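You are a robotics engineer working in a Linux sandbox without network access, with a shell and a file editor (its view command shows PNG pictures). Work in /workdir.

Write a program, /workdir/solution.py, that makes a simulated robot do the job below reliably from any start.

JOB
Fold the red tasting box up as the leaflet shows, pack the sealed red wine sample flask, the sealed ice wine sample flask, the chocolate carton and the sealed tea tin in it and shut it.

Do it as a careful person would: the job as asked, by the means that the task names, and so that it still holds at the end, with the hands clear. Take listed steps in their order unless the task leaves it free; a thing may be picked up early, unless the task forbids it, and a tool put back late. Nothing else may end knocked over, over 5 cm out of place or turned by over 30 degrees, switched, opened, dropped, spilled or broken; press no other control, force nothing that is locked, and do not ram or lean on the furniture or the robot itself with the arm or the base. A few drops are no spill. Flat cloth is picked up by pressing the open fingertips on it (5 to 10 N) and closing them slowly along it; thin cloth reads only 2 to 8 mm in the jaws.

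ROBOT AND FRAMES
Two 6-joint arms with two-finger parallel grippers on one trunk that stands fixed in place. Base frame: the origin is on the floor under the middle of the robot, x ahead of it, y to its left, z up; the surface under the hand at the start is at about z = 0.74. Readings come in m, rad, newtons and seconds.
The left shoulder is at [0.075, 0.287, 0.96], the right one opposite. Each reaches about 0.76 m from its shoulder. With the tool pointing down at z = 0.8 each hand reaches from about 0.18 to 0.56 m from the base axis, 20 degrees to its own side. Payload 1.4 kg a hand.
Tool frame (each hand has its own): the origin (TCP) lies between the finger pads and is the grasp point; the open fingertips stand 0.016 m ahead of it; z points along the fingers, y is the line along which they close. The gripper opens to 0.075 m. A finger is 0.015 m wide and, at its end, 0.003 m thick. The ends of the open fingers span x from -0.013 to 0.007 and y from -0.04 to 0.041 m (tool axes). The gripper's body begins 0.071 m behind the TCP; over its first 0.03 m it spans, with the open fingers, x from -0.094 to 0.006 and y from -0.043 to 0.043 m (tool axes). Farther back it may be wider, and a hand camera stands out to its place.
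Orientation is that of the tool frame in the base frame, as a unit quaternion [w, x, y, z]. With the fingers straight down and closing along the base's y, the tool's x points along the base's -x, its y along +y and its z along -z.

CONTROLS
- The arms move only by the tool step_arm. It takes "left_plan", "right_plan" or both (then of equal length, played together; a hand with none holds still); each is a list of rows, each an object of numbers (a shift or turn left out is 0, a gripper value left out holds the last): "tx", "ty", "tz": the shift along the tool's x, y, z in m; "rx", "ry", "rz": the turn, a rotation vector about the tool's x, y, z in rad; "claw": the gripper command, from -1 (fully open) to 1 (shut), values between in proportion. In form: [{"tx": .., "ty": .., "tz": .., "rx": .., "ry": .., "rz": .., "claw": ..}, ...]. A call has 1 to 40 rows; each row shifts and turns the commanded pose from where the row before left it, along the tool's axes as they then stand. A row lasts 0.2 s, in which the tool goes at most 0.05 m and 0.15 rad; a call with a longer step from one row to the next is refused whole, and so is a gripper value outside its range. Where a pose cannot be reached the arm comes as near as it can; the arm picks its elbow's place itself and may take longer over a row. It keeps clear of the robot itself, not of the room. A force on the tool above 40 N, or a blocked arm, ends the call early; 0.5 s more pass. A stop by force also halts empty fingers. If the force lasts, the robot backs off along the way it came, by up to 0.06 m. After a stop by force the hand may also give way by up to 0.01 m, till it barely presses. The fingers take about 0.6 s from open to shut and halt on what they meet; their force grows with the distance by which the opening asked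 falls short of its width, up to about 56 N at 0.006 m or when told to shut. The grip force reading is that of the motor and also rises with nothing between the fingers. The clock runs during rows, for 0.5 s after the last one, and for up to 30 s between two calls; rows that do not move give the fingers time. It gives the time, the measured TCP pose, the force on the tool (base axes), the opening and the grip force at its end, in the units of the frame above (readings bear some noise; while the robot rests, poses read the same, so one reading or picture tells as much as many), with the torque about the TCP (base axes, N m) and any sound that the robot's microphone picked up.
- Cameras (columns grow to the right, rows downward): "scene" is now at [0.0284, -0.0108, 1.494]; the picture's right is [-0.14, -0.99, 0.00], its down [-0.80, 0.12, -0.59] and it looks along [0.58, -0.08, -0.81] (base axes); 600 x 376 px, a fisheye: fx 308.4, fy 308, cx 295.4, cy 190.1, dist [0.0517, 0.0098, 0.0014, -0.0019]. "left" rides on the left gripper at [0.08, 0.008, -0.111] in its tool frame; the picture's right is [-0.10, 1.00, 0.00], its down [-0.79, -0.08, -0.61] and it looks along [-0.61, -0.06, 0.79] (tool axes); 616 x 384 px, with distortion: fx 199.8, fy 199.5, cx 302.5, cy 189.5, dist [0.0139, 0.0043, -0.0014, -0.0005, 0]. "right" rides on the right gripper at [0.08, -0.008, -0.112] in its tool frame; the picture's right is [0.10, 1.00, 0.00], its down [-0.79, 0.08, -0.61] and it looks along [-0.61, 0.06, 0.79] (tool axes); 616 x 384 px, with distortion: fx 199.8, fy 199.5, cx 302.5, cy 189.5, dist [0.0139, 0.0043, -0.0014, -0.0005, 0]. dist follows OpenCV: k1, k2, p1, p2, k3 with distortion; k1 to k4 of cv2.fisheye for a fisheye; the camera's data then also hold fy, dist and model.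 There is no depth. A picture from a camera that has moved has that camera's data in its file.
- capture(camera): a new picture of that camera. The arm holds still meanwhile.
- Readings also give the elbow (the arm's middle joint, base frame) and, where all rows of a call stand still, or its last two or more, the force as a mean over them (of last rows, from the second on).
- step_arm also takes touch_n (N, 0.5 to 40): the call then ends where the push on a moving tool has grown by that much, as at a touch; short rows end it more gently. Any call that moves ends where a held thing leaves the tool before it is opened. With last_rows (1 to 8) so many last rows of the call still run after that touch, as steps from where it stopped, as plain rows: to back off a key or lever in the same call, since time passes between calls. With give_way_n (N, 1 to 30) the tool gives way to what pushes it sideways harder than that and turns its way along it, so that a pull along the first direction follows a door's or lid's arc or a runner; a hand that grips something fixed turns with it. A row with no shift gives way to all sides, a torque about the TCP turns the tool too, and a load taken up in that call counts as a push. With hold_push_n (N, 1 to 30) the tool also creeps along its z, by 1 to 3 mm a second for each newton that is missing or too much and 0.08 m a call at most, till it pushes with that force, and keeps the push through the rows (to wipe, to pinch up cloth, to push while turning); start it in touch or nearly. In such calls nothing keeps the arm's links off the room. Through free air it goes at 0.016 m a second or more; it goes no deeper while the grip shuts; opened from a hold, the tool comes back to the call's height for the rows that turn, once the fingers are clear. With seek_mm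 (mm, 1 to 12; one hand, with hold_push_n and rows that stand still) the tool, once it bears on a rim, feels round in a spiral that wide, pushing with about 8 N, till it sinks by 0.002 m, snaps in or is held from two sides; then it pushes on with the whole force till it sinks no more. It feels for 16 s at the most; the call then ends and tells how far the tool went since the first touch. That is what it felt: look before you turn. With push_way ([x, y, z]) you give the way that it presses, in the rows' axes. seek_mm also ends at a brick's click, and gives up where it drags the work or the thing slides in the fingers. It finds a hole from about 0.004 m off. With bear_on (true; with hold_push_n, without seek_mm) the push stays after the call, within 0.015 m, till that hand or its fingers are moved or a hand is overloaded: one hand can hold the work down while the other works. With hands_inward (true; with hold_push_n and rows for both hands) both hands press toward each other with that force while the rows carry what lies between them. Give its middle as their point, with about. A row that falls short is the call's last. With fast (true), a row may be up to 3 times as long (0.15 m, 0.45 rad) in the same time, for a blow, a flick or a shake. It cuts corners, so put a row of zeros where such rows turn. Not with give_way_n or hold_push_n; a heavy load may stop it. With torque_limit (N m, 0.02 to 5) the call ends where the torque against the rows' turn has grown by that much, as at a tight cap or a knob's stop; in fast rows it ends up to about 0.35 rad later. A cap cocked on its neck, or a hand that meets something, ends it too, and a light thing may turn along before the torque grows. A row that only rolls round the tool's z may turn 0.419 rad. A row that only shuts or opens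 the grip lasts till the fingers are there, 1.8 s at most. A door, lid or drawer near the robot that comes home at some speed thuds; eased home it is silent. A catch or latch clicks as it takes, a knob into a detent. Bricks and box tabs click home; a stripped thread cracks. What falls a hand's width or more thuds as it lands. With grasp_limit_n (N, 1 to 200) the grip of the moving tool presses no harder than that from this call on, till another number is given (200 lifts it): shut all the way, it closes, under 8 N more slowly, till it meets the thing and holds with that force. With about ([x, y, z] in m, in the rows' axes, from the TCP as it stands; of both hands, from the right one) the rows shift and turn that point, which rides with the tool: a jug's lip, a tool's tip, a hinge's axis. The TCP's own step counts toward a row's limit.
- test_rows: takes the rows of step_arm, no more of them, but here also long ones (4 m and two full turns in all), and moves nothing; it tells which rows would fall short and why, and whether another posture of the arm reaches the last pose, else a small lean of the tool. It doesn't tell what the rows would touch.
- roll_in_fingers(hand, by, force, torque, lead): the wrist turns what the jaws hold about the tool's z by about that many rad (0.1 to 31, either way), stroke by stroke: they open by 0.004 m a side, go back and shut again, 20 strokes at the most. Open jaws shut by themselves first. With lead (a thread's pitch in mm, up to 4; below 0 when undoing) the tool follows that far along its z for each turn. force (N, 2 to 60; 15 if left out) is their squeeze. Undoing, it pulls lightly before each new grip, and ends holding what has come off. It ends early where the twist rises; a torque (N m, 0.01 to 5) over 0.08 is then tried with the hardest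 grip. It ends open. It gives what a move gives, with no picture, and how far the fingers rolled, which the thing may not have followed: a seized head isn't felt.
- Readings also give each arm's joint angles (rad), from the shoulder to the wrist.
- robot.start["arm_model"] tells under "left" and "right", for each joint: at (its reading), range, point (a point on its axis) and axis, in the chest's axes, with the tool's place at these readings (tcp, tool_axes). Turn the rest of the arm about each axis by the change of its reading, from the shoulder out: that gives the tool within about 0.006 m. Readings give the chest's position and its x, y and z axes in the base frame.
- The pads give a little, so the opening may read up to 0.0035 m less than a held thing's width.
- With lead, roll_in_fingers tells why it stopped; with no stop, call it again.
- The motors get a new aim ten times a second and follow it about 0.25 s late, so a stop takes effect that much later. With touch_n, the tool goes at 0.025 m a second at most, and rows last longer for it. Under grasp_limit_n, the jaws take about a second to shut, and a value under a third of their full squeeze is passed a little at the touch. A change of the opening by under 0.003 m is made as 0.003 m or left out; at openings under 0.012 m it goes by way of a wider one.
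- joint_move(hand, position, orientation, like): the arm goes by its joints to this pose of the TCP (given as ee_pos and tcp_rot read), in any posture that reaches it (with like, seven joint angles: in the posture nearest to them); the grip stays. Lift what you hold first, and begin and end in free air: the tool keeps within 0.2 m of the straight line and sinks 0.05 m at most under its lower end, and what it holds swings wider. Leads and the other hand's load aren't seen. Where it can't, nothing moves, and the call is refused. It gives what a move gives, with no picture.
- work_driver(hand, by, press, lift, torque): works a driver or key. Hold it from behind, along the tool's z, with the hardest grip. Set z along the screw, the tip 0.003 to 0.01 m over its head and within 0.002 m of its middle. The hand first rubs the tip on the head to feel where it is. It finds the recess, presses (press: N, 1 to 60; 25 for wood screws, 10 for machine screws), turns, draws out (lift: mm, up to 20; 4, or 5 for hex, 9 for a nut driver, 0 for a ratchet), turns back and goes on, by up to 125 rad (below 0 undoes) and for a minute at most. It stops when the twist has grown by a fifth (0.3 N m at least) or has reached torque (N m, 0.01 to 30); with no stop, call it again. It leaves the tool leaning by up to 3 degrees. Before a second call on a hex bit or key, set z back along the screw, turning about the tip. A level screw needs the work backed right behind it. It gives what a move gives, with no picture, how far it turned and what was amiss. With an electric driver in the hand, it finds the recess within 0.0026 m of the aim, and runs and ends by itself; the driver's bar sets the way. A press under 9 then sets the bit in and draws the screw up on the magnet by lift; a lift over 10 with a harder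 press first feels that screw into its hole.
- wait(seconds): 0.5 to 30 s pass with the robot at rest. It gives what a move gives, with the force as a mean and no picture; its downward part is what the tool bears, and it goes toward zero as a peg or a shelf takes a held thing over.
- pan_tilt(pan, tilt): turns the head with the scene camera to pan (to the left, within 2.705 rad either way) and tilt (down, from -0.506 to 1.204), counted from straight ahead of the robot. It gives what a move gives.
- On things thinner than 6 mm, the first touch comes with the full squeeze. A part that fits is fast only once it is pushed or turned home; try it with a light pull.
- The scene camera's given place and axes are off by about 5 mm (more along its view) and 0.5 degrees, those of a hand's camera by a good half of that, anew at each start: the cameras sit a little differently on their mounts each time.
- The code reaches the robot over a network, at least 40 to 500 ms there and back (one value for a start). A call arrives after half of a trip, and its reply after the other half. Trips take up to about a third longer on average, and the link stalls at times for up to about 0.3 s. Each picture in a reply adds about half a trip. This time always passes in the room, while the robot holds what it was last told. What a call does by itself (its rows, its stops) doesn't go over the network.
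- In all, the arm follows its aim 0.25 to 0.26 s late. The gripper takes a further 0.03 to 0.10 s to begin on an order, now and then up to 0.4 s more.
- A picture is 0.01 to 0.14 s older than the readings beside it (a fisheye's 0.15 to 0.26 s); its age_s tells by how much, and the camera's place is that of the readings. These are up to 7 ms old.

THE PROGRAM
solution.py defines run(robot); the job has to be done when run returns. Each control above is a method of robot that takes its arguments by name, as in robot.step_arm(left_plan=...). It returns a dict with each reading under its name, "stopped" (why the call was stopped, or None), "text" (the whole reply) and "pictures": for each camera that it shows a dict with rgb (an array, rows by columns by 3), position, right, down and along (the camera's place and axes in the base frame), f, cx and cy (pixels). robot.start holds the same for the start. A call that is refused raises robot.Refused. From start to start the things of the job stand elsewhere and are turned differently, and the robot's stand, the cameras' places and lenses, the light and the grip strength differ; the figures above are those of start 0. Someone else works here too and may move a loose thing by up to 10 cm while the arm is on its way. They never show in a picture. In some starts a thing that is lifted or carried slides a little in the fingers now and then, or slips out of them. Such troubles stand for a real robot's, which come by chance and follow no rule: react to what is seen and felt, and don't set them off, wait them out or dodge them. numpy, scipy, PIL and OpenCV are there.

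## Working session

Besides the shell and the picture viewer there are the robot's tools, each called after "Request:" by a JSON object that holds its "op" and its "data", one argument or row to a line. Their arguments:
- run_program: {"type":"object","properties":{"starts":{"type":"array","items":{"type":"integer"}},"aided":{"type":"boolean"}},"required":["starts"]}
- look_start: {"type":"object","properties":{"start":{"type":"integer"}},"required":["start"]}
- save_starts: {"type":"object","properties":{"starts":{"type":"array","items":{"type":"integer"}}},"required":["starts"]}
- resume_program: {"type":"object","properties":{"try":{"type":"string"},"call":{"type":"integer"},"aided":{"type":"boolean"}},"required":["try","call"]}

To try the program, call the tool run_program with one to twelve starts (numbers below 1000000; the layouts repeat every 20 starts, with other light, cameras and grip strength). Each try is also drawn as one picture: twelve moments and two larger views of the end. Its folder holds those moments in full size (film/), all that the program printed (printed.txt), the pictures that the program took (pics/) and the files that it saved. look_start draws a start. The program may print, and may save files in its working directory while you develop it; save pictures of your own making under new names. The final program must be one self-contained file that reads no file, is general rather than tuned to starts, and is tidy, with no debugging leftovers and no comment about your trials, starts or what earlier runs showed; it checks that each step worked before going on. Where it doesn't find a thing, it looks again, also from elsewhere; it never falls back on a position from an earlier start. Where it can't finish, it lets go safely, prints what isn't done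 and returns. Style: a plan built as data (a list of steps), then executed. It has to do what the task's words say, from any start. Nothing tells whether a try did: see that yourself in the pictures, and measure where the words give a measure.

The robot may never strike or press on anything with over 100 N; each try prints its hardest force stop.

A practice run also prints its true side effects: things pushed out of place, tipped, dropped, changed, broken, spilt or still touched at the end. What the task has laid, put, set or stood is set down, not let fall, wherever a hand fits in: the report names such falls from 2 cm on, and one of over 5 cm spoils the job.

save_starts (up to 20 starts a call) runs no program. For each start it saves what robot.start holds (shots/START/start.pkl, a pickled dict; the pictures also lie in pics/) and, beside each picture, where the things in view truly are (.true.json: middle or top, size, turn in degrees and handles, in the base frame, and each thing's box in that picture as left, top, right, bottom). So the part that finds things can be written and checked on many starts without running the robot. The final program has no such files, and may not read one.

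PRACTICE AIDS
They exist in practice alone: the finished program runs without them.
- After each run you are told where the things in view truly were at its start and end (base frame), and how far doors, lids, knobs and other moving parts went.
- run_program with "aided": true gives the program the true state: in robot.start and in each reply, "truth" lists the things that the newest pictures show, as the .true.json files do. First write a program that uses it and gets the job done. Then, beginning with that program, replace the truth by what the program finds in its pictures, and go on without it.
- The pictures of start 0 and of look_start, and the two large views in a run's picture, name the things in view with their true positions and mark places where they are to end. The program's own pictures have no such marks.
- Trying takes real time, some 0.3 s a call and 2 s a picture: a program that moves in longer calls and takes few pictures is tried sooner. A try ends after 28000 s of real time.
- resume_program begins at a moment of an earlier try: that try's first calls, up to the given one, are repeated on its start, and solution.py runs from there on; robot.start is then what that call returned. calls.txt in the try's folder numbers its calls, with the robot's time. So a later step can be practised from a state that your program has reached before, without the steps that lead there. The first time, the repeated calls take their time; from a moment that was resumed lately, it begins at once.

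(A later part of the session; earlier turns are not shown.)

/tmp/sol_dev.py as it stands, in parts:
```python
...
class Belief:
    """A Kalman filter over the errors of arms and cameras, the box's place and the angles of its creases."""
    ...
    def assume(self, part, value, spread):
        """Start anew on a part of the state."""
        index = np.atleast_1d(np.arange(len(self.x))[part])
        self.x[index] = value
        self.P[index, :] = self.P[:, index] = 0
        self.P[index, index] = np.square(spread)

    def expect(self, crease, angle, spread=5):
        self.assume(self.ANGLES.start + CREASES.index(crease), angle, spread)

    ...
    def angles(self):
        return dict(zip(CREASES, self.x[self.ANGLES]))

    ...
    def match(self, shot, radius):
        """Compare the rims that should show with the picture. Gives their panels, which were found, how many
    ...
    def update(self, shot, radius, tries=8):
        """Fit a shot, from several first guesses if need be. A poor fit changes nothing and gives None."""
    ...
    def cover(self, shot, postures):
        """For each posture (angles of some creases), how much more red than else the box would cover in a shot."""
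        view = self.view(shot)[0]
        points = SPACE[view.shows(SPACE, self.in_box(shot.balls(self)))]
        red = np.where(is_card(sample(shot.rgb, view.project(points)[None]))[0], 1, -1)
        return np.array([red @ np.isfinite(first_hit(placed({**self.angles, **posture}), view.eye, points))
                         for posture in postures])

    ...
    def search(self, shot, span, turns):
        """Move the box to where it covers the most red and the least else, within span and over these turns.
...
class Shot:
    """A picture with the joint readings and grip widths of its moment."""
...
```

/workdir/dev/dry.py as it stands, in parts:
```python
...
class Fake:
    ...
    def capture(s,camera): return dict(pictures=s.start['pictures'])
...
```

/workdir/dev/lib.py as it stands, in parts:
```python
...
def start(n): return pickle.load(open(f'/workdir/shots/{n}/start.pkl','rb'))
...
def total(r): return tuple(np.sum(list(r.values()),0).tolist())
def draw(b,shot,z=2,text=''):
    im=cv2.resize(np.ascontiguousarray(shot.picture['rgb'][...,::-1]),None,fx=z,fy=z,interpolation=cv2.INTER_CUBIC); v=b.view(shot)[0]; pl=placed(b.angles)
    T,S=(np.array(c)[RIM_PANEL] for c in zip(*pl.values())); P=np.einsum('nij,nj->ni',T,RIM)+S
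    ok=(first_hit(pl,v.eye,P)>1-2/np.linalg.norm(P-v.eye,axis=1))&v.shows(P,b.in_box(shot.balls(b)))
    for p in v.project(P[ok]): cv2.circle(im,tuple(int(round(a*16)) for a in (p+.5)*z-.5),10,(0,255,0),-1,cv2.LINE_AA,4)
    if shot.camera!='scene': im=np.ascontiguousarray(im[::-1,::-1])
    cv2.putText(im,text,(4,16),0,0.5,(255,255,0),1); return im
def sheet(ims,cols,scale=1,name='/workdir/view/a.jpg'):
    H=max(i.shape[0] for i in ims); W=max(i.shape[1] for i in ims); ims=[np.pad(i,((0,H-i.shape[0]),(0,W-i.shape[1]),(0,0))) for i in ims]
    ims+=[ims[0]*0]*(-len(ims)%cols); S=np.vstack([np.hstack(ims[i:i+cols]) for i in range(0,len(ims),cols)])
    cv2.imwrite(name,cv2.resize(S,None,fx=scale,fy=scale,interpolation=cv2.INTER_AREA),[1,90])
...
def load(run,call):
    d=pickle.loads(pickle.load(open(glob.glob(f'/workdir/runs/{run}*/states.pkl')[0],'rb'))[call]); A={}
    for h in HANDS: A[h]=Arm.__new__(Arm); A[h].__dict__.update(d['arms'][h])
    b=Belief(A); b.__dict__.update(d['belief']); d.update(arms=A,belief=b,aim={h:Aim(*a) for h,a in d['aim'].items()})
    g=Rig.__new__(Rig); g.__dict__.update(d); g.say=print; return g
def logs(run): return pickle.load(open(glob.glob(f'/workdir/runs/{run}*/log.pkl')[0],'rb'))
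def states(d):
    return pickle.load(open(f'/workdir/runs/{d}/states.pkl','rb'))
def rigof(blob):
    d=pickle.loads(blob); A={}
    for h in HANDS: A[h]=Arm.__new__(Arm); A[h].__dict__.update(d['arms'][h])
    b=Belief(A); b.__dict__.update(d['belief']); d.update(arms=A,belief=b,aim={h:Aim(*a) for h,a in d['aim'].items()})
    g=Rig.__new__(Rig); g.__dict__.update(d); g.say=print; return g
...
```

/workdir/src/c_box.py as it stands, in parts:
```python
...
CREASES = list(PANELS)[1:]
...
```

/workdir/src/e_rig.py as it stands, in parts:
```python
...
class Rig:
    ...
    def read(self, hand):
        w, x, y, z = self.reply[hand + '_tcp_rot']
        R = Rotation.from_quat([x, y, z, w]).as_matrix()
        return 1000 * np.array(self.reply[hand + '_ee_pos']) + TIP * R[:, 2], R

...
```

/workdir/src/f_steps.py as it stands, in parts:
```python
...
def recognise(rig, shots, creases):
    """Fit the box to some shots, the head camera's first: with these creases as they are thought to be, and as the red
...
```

View /workdir/view/a.jpg

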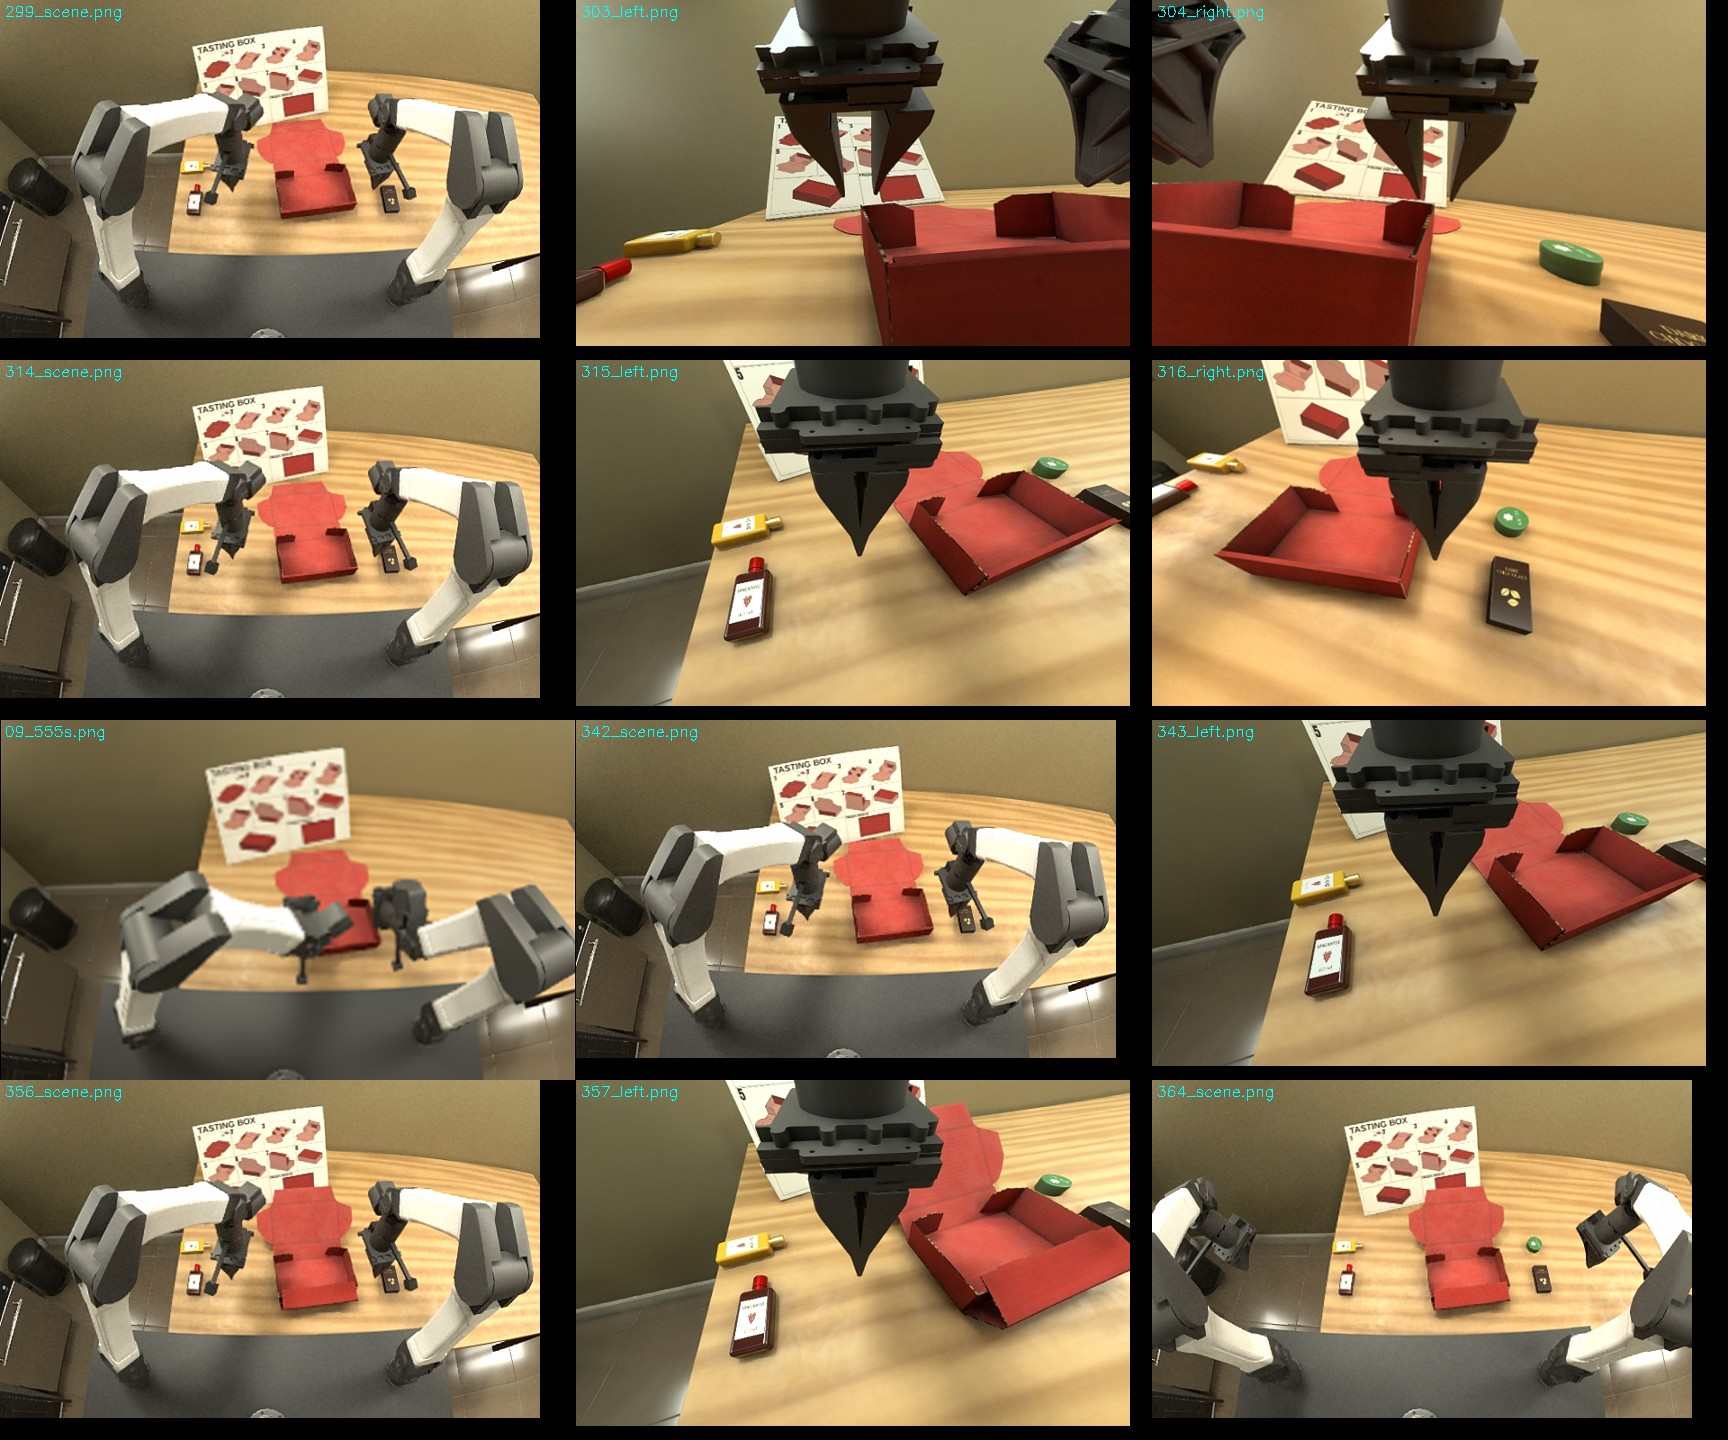

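```bash
cd /workdir; cp solution.py dev/final_052.py; cat > dev/probe.py <<'EOF'
import numpy as np
def run(robot):
    T={}
    for c in ('scene','left','right'):
        r=robot.capture(camera=c)
        for t in r.get('truth') or []: T[t['name']]=t
    print(' '.join(f"{n.replace('red tasting box ','')}={t['now']:.1f};" for n,t in T.items() if 'now' in t))
    b=T['red tasting box']; print(b['centre'],b['yaw']+90,b.get('tilt'))
    for h in ('left','right'): print(h,robot.start[h+'_ee_pos'],robot.start[h+'_tcp_rot'],robot.start[h+'_contact_force'],robot.start[h+'_gripper_width'],robot.start[h+'_finger_force'])
    print(robot.start['stopped'],robot.start['text'][:200])
EOF
cp dev/probe.py solution.py
```

```text
(no output)
```

Request:
{"op": "resume_program", "data": {
  "try": "052_start93",
  "call": 412,
  "aided": true
}}

```text
start 93: the program ran to its end; ended at 889 s after 3 calls; force stops 0; side effects: tasting box lid is still touched; picture: runs/053_start93/film.png
truly, at the start (base frame, m): red tasting box middle [0.441, -0.067, 0.741], turned -57.0 degrees; sealed red wine sample flask middle [0.291, 0.151, 0.75], turned -84.0 degrees; red tasting box inside top [0.442, -0.066, 0.742], turned -57.0 degrees; sealed ice wine sample flask middle [0.463, 0.182, 0.75], turned -120.0 degrees; chocolate carton middle [0.388, -0.386, 0.75], turned -143.0 degrees; sealed tea tin middle [0.483, -0.329, 0.751], turned 63.0 degrees; red tasting box left side middle [0.37, 0.044, 0.741], turned to 0.0 degrees (shut 90.0, open 0.0); red tasting box left front ear middle [0.293, -0.005, 0.741], turned to -0.0 degrees (shut 90.0, open 0.0); red tasting box left back ear middle [0.446, 0.093, 0.741], turned to 0.0 degrees (shut 90.0, open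 0.0); red tasting box inner wall middle [0.318, -0.146, 0.741], turned to -0.0 degrees (shut 90.0, open 0.0); red tasting box wall top middle [0.341, -0.131, 0.741], turned to -0.0 degrees (shut 90.0, open 0.0); red tasting box front wall middle [0.365, -0.116, 0.741], turned to -0.0 degrees (shut 90.0, open 0.0); red tasting box left lid wing middle [0.528, 0.134, 0.741], turned to 0.0 degrees (shut 90.0, open 0.0); red tasting box back wall middle [0.518, -0.018, 0.741], turned to -0.0 degrees (shut 90.0, open 0.0); red tasting box right front ear middle [0.436, -0.227, 0.741], turned to -0.0 degrees (shut 90.0, open 0.0); red tasting box lid middle [0.591, 0.029, 0.741], turned to -0.0 degrees (shut 90.0, open 0.0)
truly, at the end (base frame, m): red tasting box middle [0.305, -0.01, 0.741], turned -94.0 degrees; sealed red wine sample flask middle [0.309, 0.056, 0.752], turned -94.0 degrees; red tasting box inside top [0.307, -0.01, 0.742], turned -94.0 degrees; sealed ice wine sample flask middle [0.306, 0.006, 0.752], turned -94.0 degrees; chocolate carton middle [0.283, -0.061, 0.752], turned -4.0 degrees; sealed tea tin middle [0.337, -0.057, 0.753], turned 60.0 degrees; red tasting box lid flap middle [0.317, -0.01, 0.896], turned to 59.1 degrees (shut 90.0, open 0.0); red tasting box lid middle [0.367, -0.014, 0.841], turned to 56.8 degrees (shut 90.0, open 0.0); red tasting box left lid wing middle [0.355, 0.09, 0.834], turned to 90.6 degrees (shut 90.0, open 0.0); red tasting box right lid wing middle [0.341, -0.115, 0.834], turned to 88.8 degrees (shut 90.0, open 0.0); red tasting box wall top middle [0.243, -0.006, 0.793], turned to 93.7 degrees (shut 90.0, open 0.0); red tasting box back wall middle [0.383, -0.015, 0.764], turned to 60.8 degrees (shut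 90.0, open 0.0); red tasting box inner wall middle [0.246, -0.006, 0.767], turned to 85.5 degrees (shut 90.0, open 0.0); red tasting box front wall middle [0.241, -0.006, 0.767], turned to 89.5 degrees (shut 90.0, open 0.0); red tasting box left side middle [0.312, 0.096, 0.767], turned to 89.4 degrees (shut 90.0, open 0.0); red tasting box right side middle [0.299, -0.116, 0.767], turned to 89.4 degrees (shut 90.0, open 0.0)
truly, parts that move: red tasting box left side turns from 90 (shut) to 0 (open) degrees: 0 at the start, 0 to 141.2 on the way, 89.4 at the end; red tasting box left front ear turns from 90 (shut) to 0 (open) degrees: -0 at the start, -7.1 to 148.3 on the way, 89.6 at the end; red tasting box left back ear turns from 90 (shut) to 0 (open) degrees: 0 at the start, -7.1 to 149.8 on the way, 90 at the end; red tasting box inner wall turns from 90 (shut) to 0 (open) degrees: -0 at the start, -0 to 107.4 on the way, 85.5 at the end; red tasting box wall top turns from 90 (shut) to 0 (open) degrees: -0 at the start, -0 to 100.3 on the way, 93.7 at the end; red tasting box front wall turns from 90 (shut) to 0 (open) degrees: -0 at the start, -0 to 90.3 on the way, 89.5 at the end; red tasting box left lid wing turns from 90 (shut) to 0 (open) degrees: 0 at the start, 0 to 151.4 on the way, 90.6 at the end; red tasting box back wall turns from 90 (shut) to 0 (open) degrees: -0 at the start, -1.7 to 84.9 on the way, 60.8 at the end
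lid flap=59.1; lid=56.8; left lid wing=90.6; right lid wing=88.8; wall top=93.7; back wall=60.7; inner wall=85.5; front wall=89.5; left back ear=90.0; left side=89.4; right side=89.4;
[0.305, -0.01, 0.741] -4.0 0
left [0.3131, -0.0033, 0.8844] [0.202, 0.678, 0.685, -0.171] [-0.3, 0.3, 1.9] 0.0746 0.3
right [0.318, -0.2186, 0.8808] [0.198, -0.542, 0.791, 0.206] [0.3, 0.1, 0.7] 0.0749 0.1
None time: 888.0
left_ee_pos: [0.3131, -0.0033, 0.8844]
left_tcp_rot: [0.202, 0.678, 0.685, -0.171]
left_contact_force: [-0.3, 0.3, 1.9]
left_wrist_torque: [-0.02, -0.2, -0.02]
left_gripper_width: 0.0746
l
```

Request:
{"op": "resume_program", "data": {
  "try": "052_start80",
  "call": 277,
  "aided": true
}}

```text
start 80: the program ran to its end; ended at 550 s after 3 calls; force stops 0; side effects: tasting box right side is still touched; tasting box left side is still touched; picture: runs/054_start80/film.png
truly, at the start (base frame, m): red tasting box middle [0.298, -0.033, 0.741], turned -76.0 degrees; sealed red wine sample flask middle [0.347, 0.212, 0.75], turned -92.0 degrees; red tasting box inside top [0.299, -0.033, 0.742], turned -76.0 degrees; sealed ice wine sample flask middle [0.459, 0.225, 0.75], turned -176.0 degrees; chocolate carton middle [0.3, -0.279, 0.75], turned -158.0 degrees; sealed tea tin middle [0.535, -0.22, 0.751], turned 14.0 degrees; red tasting box right side middle [0.329, -0.162, 0.741], turned to 0.0 degrees (shut 90.0, open 0.0); red tasting box right back ear middle [0.416, -0.14, 0.741], turned to 0.0 degrees (shut 90.0, open 0.0); red tasting box right front ear middle [0.24, -0.183, 0.741], turned to -0.0 degrees (shut 90.0, open 0.0); red tasting box left side middle [0.267, 0.095, 0.741], turned to 0.0 degrees (shut 90.0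, open 0.0); red tasting box right lid wing middle [0.502, -0.11, 0.741], turned to 0.0 degrees (shut 90.0, open 0.0); red tasting box back wall middle [0.386, -0.012, 0.741], turned to -0.0 degrees (shut 90.0, open 0.0); red tasting box left front ear middle [0.178, 0.073, 0.741], turned to -0.0 degrees (shut 90.0, open 0.0); red tasting box left back ear middle [0.354, 0.116, 0.741], turned to 0.0 degrees (shut 90.0, open 0.0); red tasting box front wall middle [0.209, -0.055, 0.741], turned to -0.0 degrees (shut 90.0, open 0.0); red tasting box wall top middle [0.182, -0.061, 0.741], turned to -0.0 degrees (shut 90.0, open 0.0)
truly, at the end (base frame, m): red tasting box middle [0.253, -0.145, 0.758], turned -84.0 degrees; sealed red wine sample flask middle [0.347, 0.212, 0.75], turned -92.0 degrees; red tasting box inside top [0.255, -0.145, 0.758], turned -84.0 degrees; sealed ice wine sample flask middle [0.459, 0.225, 0.75], turned -176.0 degrees; chocolate carton middle [0.344, -0.373, 0.75], turned -90.0 degrees; sealed tea tin middle [0.465, -0.372, 0.751], turned 13.0 degrees; red tasting box left side middle [0.249, -0.04, 0.783], turned to 91.1 degrees (shut 90.0, open 0.0); red tasting box right side middle [0.272, -0.25, 0.783], turned to 89.2 degrees (shut 90.0, open 0.0); red tasting box left back ear middle [0.312, -0.061, 0.766], turned to 87.3 degrees (shut 90.0, open 0.0); red tasting box right back ear middle [0.333, -0.216, 0.766], turned to 79.7 degrees (shut 90.0, open 0.0); red tasting box right front ear middle [0.208, -0.228, 0.799], turned to 89.6 degrees (shut 90.0, open 0.0); red tasting box inner wall middle [0.203, -0.151, 0.799], turned to 89.2 degrees (shut 90.0, open 0.0); red tasting box wall top middle [0.207, -0.15, 0.824],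 turned to 90.0 degrees (shut 90.0, open 0.0); red tasting box back wall middle [0.341, -0.136, 0.741], turned to 15.0 degrees (shut 90.0, open 0.0); red tasting box front wall middle [0.198, -0.151, 0.8], turned to 89.5 degrees (shut 90.0, open 0.0); red tasting box right lid wing middle [0.444, -0.247, 0.743], turned to 0.2 degrees (shut 90.0, open 0.0)
truly, parts that move: red tasting box right side turns from 90 (shut) to 0 (open) degrees: 0 at the start, 0 to 140.1 on the way, 89.2 at the end; red tasting box right back ear turns from 90 (shut) to 0 (open) degrees: 0 at the start, -5 to 131.6 on the way, 79.7 at the end; red tasting box right front ear turns from 90 (shut) to 0 (open) degrees: -0 at the start, -5 to 145.6 on the way, 89.6 at the end; red tasting box left side turns from 90 (shut) to 0 (open) degrees: 0 at the start, 0 to 141.8 on the way, 91.1 at the end; red tasting box right lid wing turns from 90 (shut) to 0 (open) degrees: 0 at the start, 0 to 0.2 on the way, 0.2 at the end; red tasting box back wall turns from 90 (shut) to 0 (open) degrees: -0 at the start, -1.9 to 15 on the way, 15 at the end; red tasting box left front ear turns from 90 (shut) to 0 (open) degrees: -0 at the start, -8.4 to 148 on the way, 89.6 at the end; red tasting box left back ear turns from 90 (shut) to 0 (open) degrees: 0 at the start, -8.4 to 149.6 on the way, 87.3 at the end
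left side=91.1; right side=89.2; left back ear=87.3; right back ear=79.7; left front ear=89.6; right front ear=89.6; inner wall=89.2; wall top=90.0; back wall=15.0; front wall=89.5; right lid wing=0.2;
[0.253, -0.145, 0.758] 6.0 15
left [0.2687, -0.0375, 0.8028] [-0.287, -0.012, 0.958, -0.006] [-1.4, 0.9, 5.4] 0.0015 17.2
right [0.29, -0.2454, 0.7919] [-0.265, -0.05, 0.963, -0.006] [-1.8, -0.3, 4.2] 0.0015 18.7
None time: 548.6
left_ee_pos: [0.2687, -0.0375, 0.8028]
left_tcp_rot: [-0.287, -0.012, 0.958, -0.006]
left_contact_force: [-1.4, 0.9, 5.4]
left_mean force: [-0.6, 1.01, 5.22]
left_wrist_torque: [0.08, -0.3
```

```bash
cd /workdir; cp dev/final_052.py solution.py; ls runs/053_start93/pics runs/053_start93/film; python3 - <<'EOF'
import cv2,glob,numpy as np
fs=sorted(glob.glob('/workdir/runs/053_start93/pics/*.png'))[-3:]
ims=[cv2.imread(f) for f in fs]; print(fs)
r=ims[2][::-1,::-1]; l=ims[1][::-1,::-1]
out=np.vstack([cv2.resize(np.ascontiguousarray(x),None,fx=2,fy=2,interpolation=cv2.INTER_CUBIC) for x in (r,l)])
cv2.imwrite('/workdir/view/a.jpg',out,[1,90])
EOF
cat src/c_box.py
```

```text
runs/053_start93/film:
00_0s.png
01_37s.png
02_67s.png
03_104s.png
04_151s.png
05_198s.png
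06_289s.png
07_365s.png
08_513s.png
09_721s.png
10_802s.png
11_889s.png

runs/053_start93/pics:
465_scene.json
465_scene.png
466_left.json
466_left.png
467_right.json
467_right.png
['/workdir/runs/053_start93/pics/465_scene.png', '/workdir/runs/053_start93/pics/466_left.png', '/workdir/runs/053_start93/pics/467_right.png']
# ---------------------------------------------------------------- the box

CARD = 1.6
# A panel of the flat blank: what it hangs on, a point of its crease, the way out from the crease, its outline
# (which begins and ends at that crease) and those sides of the outline where further panels hang on it.
Panel = namedtuple('Panel', 'parent hinge out outline creases')


def blank():
    def both(half):
        return half + [(u, -v) for u, v in half[::-1]]

    panels = {
        'floor': (None, (0, 0), (1, 0), both([(-65, 106), (65, 106)]), (0, 1, 2)),
        'front wall': ('floor', (-65, 0), (-1, 0), both([(-65, 106), (-117, 106)]), (1,)),
        'wall top': ('front wall', (-117, 0), (-1, 0), both([(-117, 104), (-121, 104)]), (1,)),
        'inner wall': ('wall top', (-121, 0), (-1, 0), both([(-121, 103.6), (-171.5, 100.8), (-171.5, 76),
                                                             (-173.5, 75), (-173.5, 41), (-171.5, 40)]), ()),
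        'back wall': ('floor', (65, 0), (1, 0), both([(65, 106), (117, 106)]), (1,)),
        'lid': ('back wall', (117, 0), (1, 0), both([(117, 102), (238.2, 102)]), (0, 1, 2)),
        'tuck': ('lid', (238.2, 0), (1, 0), both([(238.2, 98.1), (283.2, 86)]), ())}
    for side, s in SIGN.items():
        for name, parent, hinge, out, outline, creases in (
                ('side', 'floor', (0, 106), (0, 1), [(-62.5, 106), (-62.5, 157.2), (62.5, 157.2), (62.5, 106)], (0, 2)),
                ('front ear', side + ' side', (-62.5, 130), (-1, 0),
                 [(-62.5, 157.2), (-102, 156.2), (-121.7, 146.3), (-121.7, 108), (-62.5, 108)], ()),
                ('back ear', side + ' side', (62.5, 130), (1, 0),
                 [(62.5, 157.2), (99.8, 156.1), (119.3, 146.1), (119.3, 108), (62.5, 108)], ()),
                ('wing', 'lid', (170, 102), (0, 1),
                 [(120.9, 102), (127.3, 118.2), (142.7, 132.1), (170.2, 147.1), (216.3, 147), (234.1, 102)], ())):
            panels[f'{side} {name}'] = (parent, vec(1, s) * hinge, vec(1, s) * out, vec(1, s) * outline, creases)
    return {name: Panel(parent, vec(*hinge, 0), vec(*out, 0), np.c_[outline, np.zeros(len(outline))], creases)
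            for name, (parent, hinge, out, outline, creases) in panels.items()}


PANELS = blank()
CREASES = list(PANELS)[1:]
# The angles at which each crease may be found; the lid's and the inner wall's together with those that carry them.
POSTURES = {crease: [{crease: angle} for angle in range(0, 97, 4)] for crease in CREASES}
POSTURES['lid'] = [{'back wall': back, 'lid': lid} for back in range(30, 91, 6) for lid in range(-6, 91, 6)
                   if back > 80 or back + lid < 125]
POSTURES['inner wall'] = [{'front wall': wall, 'wall top': roll, 'inner wall': roll}
                          for wall in range(36, 91, 6) for roll in range(0, 91, 6) if wall < 80 or roll > 80]


def placed(angles):
    """For each panel, the turn and shift that take it from the flat blank to its place in the box frame."""
    places = {'floor': (np.eye(3), UP * CARD / 2)}
    for name in CREASES:
        panel = PANELS[name]
        R, shift = places[panel.parent]
        fold = turn(np.cross(panel.out, UP), angles.get(name, 0))
        places[name] = (R @ fold, shift + R @ (panel.hinge - fold @ panel.hinge))
    return places


def lineage(name):
    """The creases between a panel and the floor."""
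    return [name] + lineage(PANELS[name].parent) if name in CREASES else []


def bounds(outline):
    """Outward normals and offsets of the sides of an outline's convex hull."""
    hull = cv2.convexHull(outline[:, :2].astype(np.float32))[:, 0].astype(float)
    along = np.roll(hull, -1, 0) - hull
    normals = np.c_[along[:, 1], -along[:, 0]] / np.linalg.norm(along, axis=1)[:, None]
    return normals, (hull * normals).sum(1)


BOUNDS = {name: bounds(panel.outline) for name, panel in PANELS.items()}


def beyond(name, points):
    """How far points, given as on the flat blank, lie outside a panel's outline."""
    normals, offsets = BOUNDS[name]
    return (points[:, :2] @ normals.T - offsets).max(1)


def card_clearance(angles, balls):
    """The gap between the card and some balls."""
    gaps = []
    for name, (R, shift) in placed(angles).items():
        flat = (balls[:, :3] - shift) @ R
        gaps.append(np.hypot(np.maximum(beyond(name, flat), 0), flat[:, 2]) - balls[:, 3])
    return np.min(gaps)


def rim_samples(spacing=4):
    """Points along the panels' outlines: panel, place, outward direction and whether the card is cut there."""
    samples = []
    for index, panel in enumerate(PANELS.values()):
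        ends = np.roll(panel.outline, -1, 0)
        sense = np.sign(np.cross(panel.outline, ends)[:, 2].sum())
        for side, (a, b) in enumerate(zip(panel.outline, ends)):
            count = int(norm(b - a) / spacing - 0.5)
            cut = side not in panel.creases and side < len(ends) - 1
            samples += [(index, a + (b - a) * (k + 1) / (count + 1), sense * np.cross(b - a, UP) / norm(b - a), cut)
                        for k in range(count)]
    return [np.array(column) for column in zip(*samples)]


def face_samples(spacing=14):
    """Points spread over the panels: panel and place."""
    grid = np.mgrid[-175:290:spacing, -154:160:spacing, 0:1].reshape(3, -1).T.astype(float)
    inside = [grid[beyond(name, grid) < 0] for name in PANELS]
    return np.repeat(np.arange(len(inside)), [len(part) for part in inside]), np.vstack(inside)


RIM_PANEL, RIM, RIM_OUT, RIM_CUT = rim_samples()
FACE_PANEL, FACE = face_samples()
SPACE = np.mgrid[-180:290:17, -160:161:20, 0:200:19].reshape(3, -1).T.astype(float)
MOVED_BY = np.array([[crease in lineage(name) for crease in CREASES] for name in PANELS])


def first_hit(places, eye, targets):
    """Where rays from the eye first meet the card, in parts of the way to their targets (infinite if never)."""
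    first = np.full(len(targets), np.inf)
    for name, (R, shift) in places.items():
        start, rays = (eye - shift) @ R, (targets - eye) @ R
        part = -start[2] / np.where(np.abs(rays[:, 2]) < 1e-9, 1e-9, rays[:, 2])
        hit = (part > 0) & (beyond(name, start + part[:, None] * rays) < 0.5)
        first = np.where(hit, np.minimum(first, part), first)
    return first
```

View /workdir/view/a.jpg

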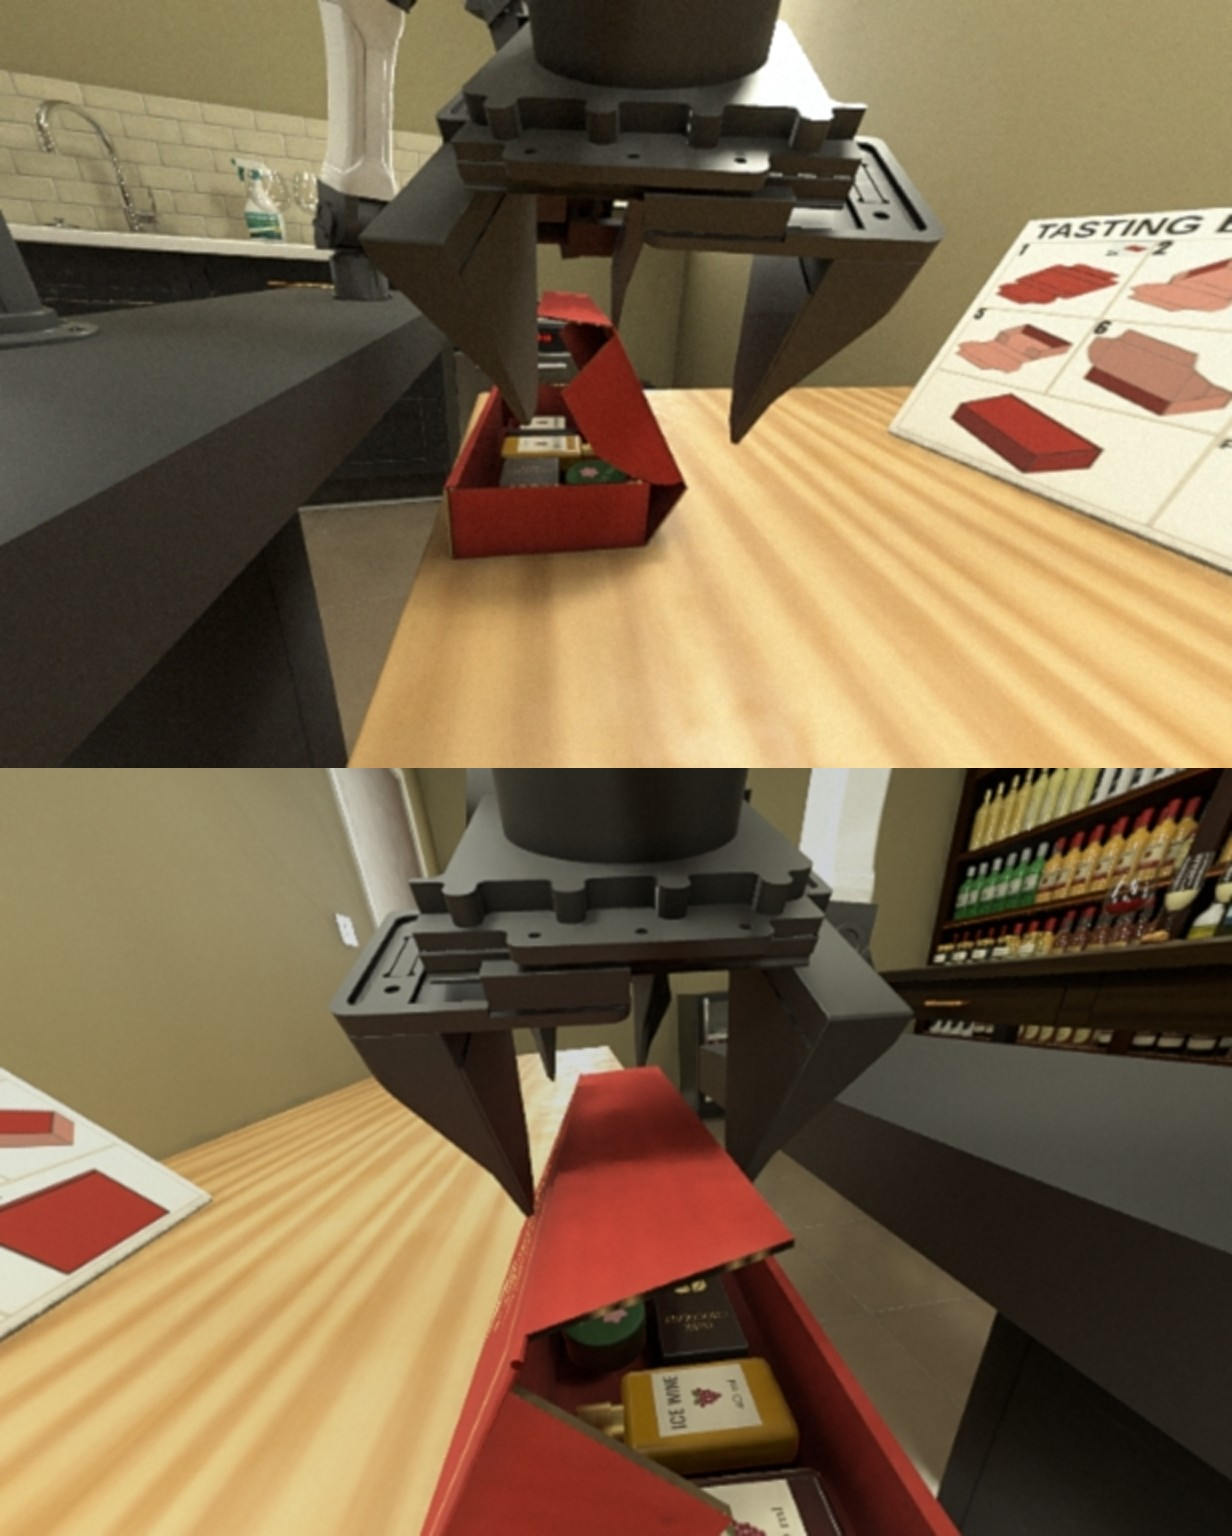

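```bash
cd /workdir; python3 - <<'EOF'
import re,glob
for d in sorted(glob.glob('runs/049_*')+glob.glob('runs/05[01]_*')):
    try: L=open(d+'/out.txt').read().splitlines()
    except: continue
    o=[d[5:]]
    last={}
    for l in L:
        m=re.match(r'(left|right) back ear \((.*?)\) ([\d.]+)',l)
        if m: o.append(f'{m[1][0]}({m[2].replace(" ","")}){float(m[3]):.0f}')
        m=re.search(r'\[(left|right) back ear\] t=\d+ est (.*?)\| true (.*)',l)
        if m:
            k=m[1][0].upper()+'BE'; g=lambda s:(re.search(k+r'=(\d+)',s) or [0,'?'])[1]
            o.append(f'->{g(m[2])}/{g(m[3])}')
        m=re.search(r'\[back wall\] t=\d+ est (.*?)\| true (.*)',l)
        if m: o.append('| '+' '.join(re.findall(r'\b(?:BW|WT|LBE|RBE)=\d+',m[2])))
        m=re.search(r'\[drawn\] t=\d+ est (.*?)\| true (.*)',l)
        if m: o.append('| drawn '+' '.join(re.findall(r'\b(?:BW|L|WT)=\d+',m[2])))
    print(*o)
EOF
```

```text
049_start25 l(0,0)147 ->87/86 r(0,0)144 ->85/84 | BW=35 LBE=88 RBE=89 WT=94 | drawn BW=88 L=51 WT=94
049_start28 l(0,0)147 ->88/86 r(0,0)150 ->89/88 | BW=36 LBE=89 RBE=89 WT=92 | drawn BW=85 L=57 WT=91
049_start29 l(0,0)147 ->87/86 r(0,0)144 ->85/84 | BW=36 LBE=89 RBE=89 WT=92 | drawn BW=86 L=54 WT=92
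049_start30 l(0,-8)150 ->88/88 r(0,0)138 ->81/80 | BW=25 LBE=88 RBE=88 WT=85 | BW=33 LBE=88 RBE=88 WT=85 | drawn BW=75 L=51 WT=85
049_start31 l(0,0)144 ->86/84 r(0,0)150 ->88/87 | LBE=89 RBE=89 WT=94 | drawn BW=90 L=51 WT=94
049_start32 l(0,0)147 ->88/87 r(0,0)150 ->89/88
049_start33 l(0,0)150 ->89/88 r(0,0)144 ->85/84 | BW=36 LBE=89 RBE=89 WT=94 | drawn BW=85 L=56 WT=94 | drawn BW=87 L=57 WT=94 | drawn BW=88 L=57 WT=94 | drawn BW=87 L=56 WT=94
049_start35 l(0,0)150 ->89/88 r(0,8)150 ->89/88 | BW=36 LBE=89 RBE=89 WT=94 | drawn BW=84 L=57 WT=94
049_start36 l(0,0)147 ->88/86 r(0,0)147 ->87/86 | BW=36 LBE=89 RBE=89 WT=92 | drawn BW=85 L=56 WT=92
049_start37 l(0,0)150 ->89/88 r(0,0)147 ->87/86 | BW=36 LBE=89 RBE=89 WT=92
049_start38 l(0,0)150 ->90/88 r(0,0)144 ->85/84 | BW=36 LBE=89 RBE=89 WT=93 | drawn BW=76 L=51 WT=93
049_start39 l(0,0)147 ->87/86 r(0,0)144 ->85/84 | BW=36 LBE=89 RBE=89 WT=92 | drawn BW=88 L=52 WT=92
050_start40 l(0,0)150 ->89/88 r(0,0)144 ->85/84
050_start41 l(0,-8)147 ->86/86 r(0,8)141 ->83/82 | BW=36 LBE=89 RBE=89 WT=91 | drawn BW=90 L=47 WT=91
050_start42 l(0,0)147 ->87/86 r(0,8)150 ->88/87 | BW=36 LBE=89 RBE=89 WT=92 | drawn BW=90 L=47 WT=92
050_start43 l(0,-8)147 ->87/86 r(0,8)141 ->83/82 | BW=36 LBE=89 RBE=89 WT=91 | drawn BW=90 L=48 WT=91
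050_start44 l(0,0)147 ->87/86 r(0,0)147 ->87/86 | BW=35 LBE=89 RBE=89 WT=91 | drawn BW=90 L=47 WT=91
050_start49 l(0,0)147 ->87/86 r(0,8)147 ->87/86
050_start50 l(0,-8)150 ->88/88 r(0,0)138 ->81/80 | BW=31 LBE=88 RBE=88 WT=83 | drawn BW=90 L=48 WT=83
050_start51 l(0,0)144 ->85/84 r(0,0)150 ->89/88 | BW=36 LBE=89 RBE=89 WT=95
050_start52 l(0,0)147 ->88/86 r(0,0)150 ->89/88 | BW=36 LBE=89 RBE=89 WT=95 | drawn BW=90 L=47 WT=95
050_start53 l(0,0)150 ->89/88 r(0,0)144 ->85/84 | BW=36 LBE=89 RBE=89 WT=92 | drawn BW=90 L=48 WT=92
050_start54 l(0,0)150 ->89/88 r(0,0)150 ->89/88
050_start57 l(0,0)150 ->90/88 r(0,0)147 ->87/86 | BW=35 LBE=89 RBE=89 WT=93
051_start60 l(0,-16)150 ->89/88 r(0,8)138 ->81/81 | BW=28 LBE=88 RBE=88 WT=86 | drawn BW=90 L=47 WT=86
051_start65 l(0,0)147 ->87/86 r(0,0)144 ->85/84 | BW=36 LBE=89 RBE=89 WT=94 | drawn BW=90 L=46 WT=94
051_start66 l(0,0)147 ->87/86 r(0,0)150 ->89/88 | BW=36 LBE=89 RBE=89 WT=91 | drawn BW=90 L=48 WT=91
051_start67 l(0,0)150 ->90/88 r(0,0)147 ->87/86 | BW=35 LBE=89 RBE=89 WT=92 | drawn BW=90 L=47 WT=92
051_start68 l(0,0)147 ->87/86 r(0,0)150 ->89/88 | BW=36 LBE=89 RBE=89 WT=91 | drawn BW=90 L=48 WT=91
051_start69 l(0,0)147 ->87/86 r(0,0)144 ->85/84 | BW=36 LBE=89 RBE=89 WT=91
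051_start71 l(0,0)144 ->86/84 r(0,0)150 ->88/87 | BW=36 LBE=89 RBE=89 WT=92 | drawn BW=90 L=48 WT=92
051_start74 l(0,0)147 ->87/86 r(0,0)150 ->89/88 | BW=36 LBE=89 RBE=89 WT=92 | drawn BW=90 L=48 WT=92
051_start75 l(0,0)150 ->89/88 r(0,0)147 ->86/86 | BW=36 LBE=89 RBE=89 WT=96 | drawn BW=90 L=48 WT=95
051_start76 l(0,0)147 ->88/86 r(0,0)150 ->89/88 | BW=36 LBE=89 RBE=89 WT=93 | drawn BW=90 L=46 WT=93
051_start77 l(0,0)150 ->88/87 r(0,0)147 ->87/86 | BW=36 LBE=89 RBE=89 WT=94 | drawn BW=90 L=37 WT=94
051_start78 l(0,0)150 ->90/88 r(0,0)144 ->85/84 | BW=36 LBE=89 RBE=89 WT=94 | drawn BW=90 L=48 WT=93
```

```bash
cd /workdir; cat dev/dry.py; cat dev/dryall.sh; cat runs/052_start93/pics/463_scene.json; ls runs/052_start93/pics | head -12
```

```text
# kinematic dry run of solution.py: dry.py [start]
import os,sys; D='/tmp/dry/'+(sys.argv+['x'])[1]; os.makedirs(D,exist_ok=True); os.chdir(D)
_n,__name__=__name__,'<run_path>'; exec(compile(open('/tmp/sol_dev.py').read(),'solution.py','exec')); __name__=_n
DRY=True
class Fake:
    class Refused(Exception): pass
    def __init__(s,n):
        s.lim=dict(left=200,right=200)
        s.start=pickle.load(open(f'/workdir/shots/{n}/start.pkl','rb')); s.r={k:v for k,v in s.start.items() if k not in('arm_model',)}
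        g=Dev(s); s.a=g.arms; s.c=dict(g.command); s.r.update(g.reply); s.r.update(stopped=None,text='')
    def step_arm(s,**k):
        for h in HANDS:
            if h+'_plan' not in k: continue
            p,R=s.c[h]; p=p-TIP*R[:,2]; q=np.array(s.r[h+'_joint angles'])[JOINTS]; n=len(k[h+'_plan'])
            for w in k[h+'_plan']:
                t=np.array([w['tx'],w['ty'],w['tz']]); r=[w['rx'],w['ry'],w['rz']]; assert norm(t)<=0.05 and norm(r)<=0.15,(t,r)
                p=p+R@t*1000; R=R@matrix(r); q=s.a[h].solve(p+TIP*R[:,2],R,q)[0]
            s.c[h]=(p+TIP*R[:,2],R); s.r.update({h+'_ee_pos':p/1000,h+'_tcp_rot':np.roll(Rotation.from_matrix(R).as_quat(),1),h+'_joint angles':np.insert(q,2,0),h+'_gripper_width':max(0.001,(1-w['claw'])*0.0375)})
            s.lim[h]=k.get('grasp_limit_n',s.lim[h])
            if s.lim[h]==10: s.r[h+'_gripper_width']=max(0.045,s.r[h+'_gripper_width'])
        s.r['time']+=0.2*n+0.7; return dict(s.r)
    def wait(s,seconds): s.r['time']+=seconds; return dict(s.r)
    def pan_tilt(s,**k): return dict(s.r)
    joint_move=pan_tilt
    def capture(s,camera): return dict(pictures=s.start['pictures'])
_go=Dev.go
def go(s,paths,*a,**k):
    _go(s,paths,*a,**k)
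    for h in paths:
        q=s.belief.joints(h,*s.aim[h][:2],s.q(h))[0]; p,R=s.arms[h].pose(q)[:2]
        s.robot.r.update({h+'_ee_pos':(p-TIP*R[:,2])/1000,h+'_tcp_rot':np.roll(Rotation.from_matrix(R).as_quat(),1),h+'_joint angles':np.insert(q,2,0)})
    s.reply=dict(s.robot.r)
Dev.go=go
import json,glob
NM={'red wine flask':'sealed red wine sample flask','ice wine flask':'sealed ice wine sample flask','chocolate carton':'chocolate carton','tea tin':'sealed tea tin'}
WORLD={}
def fake_cal(g):
    T={}
    for f in glob.glob(f'/workdir/shots/{n}/pics/*.true.json'): T.update({t['name']:t for t in json.load(open(f))['things']})
    b=g.belief; t=T['red tasting box']; b.x[60:63]=1000*t['centre'][0],1000*t['centre'][1],(t['yaw']+270)%360-180
    try: b.table,b.leaflet=pickle.load(open('/workdir/dev/tables.pkl','rb'))[int(n)%20]
    except Exception: b.table,b.leaflet=bounds(vec(700,-300,0)+square(600,600).reshape(-1,3)),bounds(vec(1000,0,0)+square(250,250).reshape(-1,3))
    for k,v in NM.items():
        y=T[v]['yaw']+90; WORLD[k]=vec(*(1000*np.array(T[v]['centre'])-11.5*ITEMS[k].flask*turn(UP,y)@U)[:2],y)
    if SEED:
        rg=np.random.default_rng(SEED*100+int(n)); E=pickle.load(open('/workdir/dev/errors.pkl','rb')); e,off=E[rg.integers(len(E))]
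        b.x[:54]=1.15*e; b.x[60:62]+=off; g.bias={h:rg.normal(0,0.008,6) for h in HANDS}; g.aim={h:Aim(*g.tool(h),75,NO_PUSH) for h in HANDS}
        for k in WORLD: WORLD[k][:2]+=off
    park(g)
PLAN[0]=PLAN[0]._replace(act=fake_cal)
def sight(g,name,shot,near,span,yaws=0):
    if span==24: WORLD[name]=vec(*near[:2],yaws[0])
    g.spots[name]=WORLD.setdefault(name,g.spots.get(name)); return True
def find_item(*a): return None
Dev.learn=lambda s,*a,**k:True
_pt=close_front
def close_front(g,h): _pt(g,h); g.clicks=2
PLAN[:]=[p._replace(act=close_front) if p.act is _pt else p for p in PLAN]
if __name__=='__main__':
  for n in sys.argv[1:] or [11]:
    SEED,n=divmod(int(n),20); f=Fake(n); t0=f.r['time']; run(f)
    print(n+20*SEED,' ; '.join(l.strip() for l in open('out.txt') if any(k in l for k in ('MISHAP','File')))[:130],'sim s',round(f.r['time']-t0))
export OMP_NUM_THREADS=1 OPENBLAS_NUM_THREADS=1
(echo ${@:-$(seq 0 19)}) | tr ' ' '\n' | xargs -P2 -n1 python3 /workdir/dev/dry.py | sed -E 's/File "solution.py", line [0-9]+, in (run|main|carry_out)( \/ )?//g' | sort -n | cut -c1-330
{"position": [0.022, -0.0001, 1.4861], "right": [-0.0023, -1.0, 0.0], "down": [-0.8687, 0.002, -0.4954], "along": [0.4954, -0.0011, -0.8687], "f": 308.4, "cx": 295.4, "cy": 190.1, "fy": 308.0, "dist": [0.0517, 0.0098, 0.0014, -0.0019], "model": "fisheye", "age_s": 0.216}000_left.json
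000_left.png
000_right.json
000_right.png
000_scene.json
000_scene.png
005_scene.json
005_scene.png
007_left.json
007_left.png
008_right.json
008_right.png
```

```bash
cd /workdir; cat > /tmp/t93.py <<'EOF'
exec(open('/workdir/dev/lib.py').read())
S=states('050_start53'); g=rigof(S[max(S)]); b=g.belief
for k in ('measured','cheat','tell'): setattr(g,k,lambda *a:None)
L=logs('050_start53'); q0=L[0]['shot'][2]; w0=L[0]['shot'][3]
def pic(n):
    p=json.load(open(f'/workdir/runs/052_start93/pics/{n}_scene.json')); p['rgb']=cv2.imread(f'/workdir/runs/052_start93/pics/{n}_scene.png')[...,::-1].copy(); return Shot('scene',p,q0,w0)
A=b.angles
for c in CREASES: b.expect(c,0,0.3)
b.assume(b.ERRORS['scene'],0,[6]*3+[.01]*3); b.assume(b.PLACE,(441,-67,33),0.5)
print(total(b.update(pic('005'),8)))
for c in CREASES: b.expect(c,A[c],1)
for c,a in (('back wall',48),('lid',28),('tuck',60)): b.expect(c,a,7)
b.assume(b.PLACE,(340,0,0),1)
sh=pic(463); x,P=b.x.copy(),b.P.copy(); ims=[]
_s=Belief.search;_r=Belief.revise;_u=Belief.update
def st(t): print(t,b.place,{k:round(v) for k,v in b.angles.items() if k in('back wall','lid','tuck','left wing','right wing')},b.cover(sh,[{}]))
def s_(s,*a): _s(s,*a); st('search'); ims.append(draw(b,sh,3,'search')[350:900,550:1150])
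def r_(s,*a):
    r=_r(s,*a)
    if r: st('revise'); ims.append(draw(b,sh,3,'rev')[350:900,550:1150])
    return r
def u_(s,*a):
    r=_u(s,*a); st(f'update {r and total(r)}'); return r
Belief.search,Belief.revise,Belief.update=s_,r_,u_
try: recognise(g,[sh],['lid','tuck','left wing','right wing'])
except Failed as e: print(e)
b.x,b.P=x,P
for c,a in (('back wall',60.7),('lid',33),('tuck',60)): b.expect(c,a,7)
b.assume(b.PLACE,(293,-3,0),4); b.update(sh,10); ims.append(draw(b,sh,3,'true')[350:900,550:1150])
sheet(ims[:11]+ims[-1:],4,0.6)
EOF
python3 /tmp/t93.py
```

```text
(343, 342)
update None [340.   0.   0.] {'back wall': 48, 'lid': 28, 'tuck': 60, 'left wing': 88, 'right wing': 89} [1116]
revise [340.   0.   0.] {'back wall': 30, 'lid': 48, 'tuck': 60, 'left wing': 88, 'right wing': 89} [1115]
update None [340.   0.   0.] {'back wall': 30, 'lid': 48, 'tuck': 60, 'left wing': 88, 'right wing': 89} [1115]
FAILED fit: searching
search [336.  -4.   0.] {'back wall': 48, 'lid': 28, 'tuck': 60, 'left wing': 88, 'right wing': 89} [1086]
revise [336.  -4.   0.] {'back wall': 30, 'lid': 42, 'tuck': 60, 'left wing': 88, 'right wing': 89} [1095]
update (335, 289) [293.02  -3.55   0.83] {'back wall': 19, 'lid': 29, 'tuck': 56, 'left wing': 88, 'right wing': 89} [1205]
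update (312, 225) [292.48  -3.68   0.79] {'back wall': 39, 'lid': 19, 'tuck': 60, 'left wing': 88, 'right wing': 89} [1086]
```

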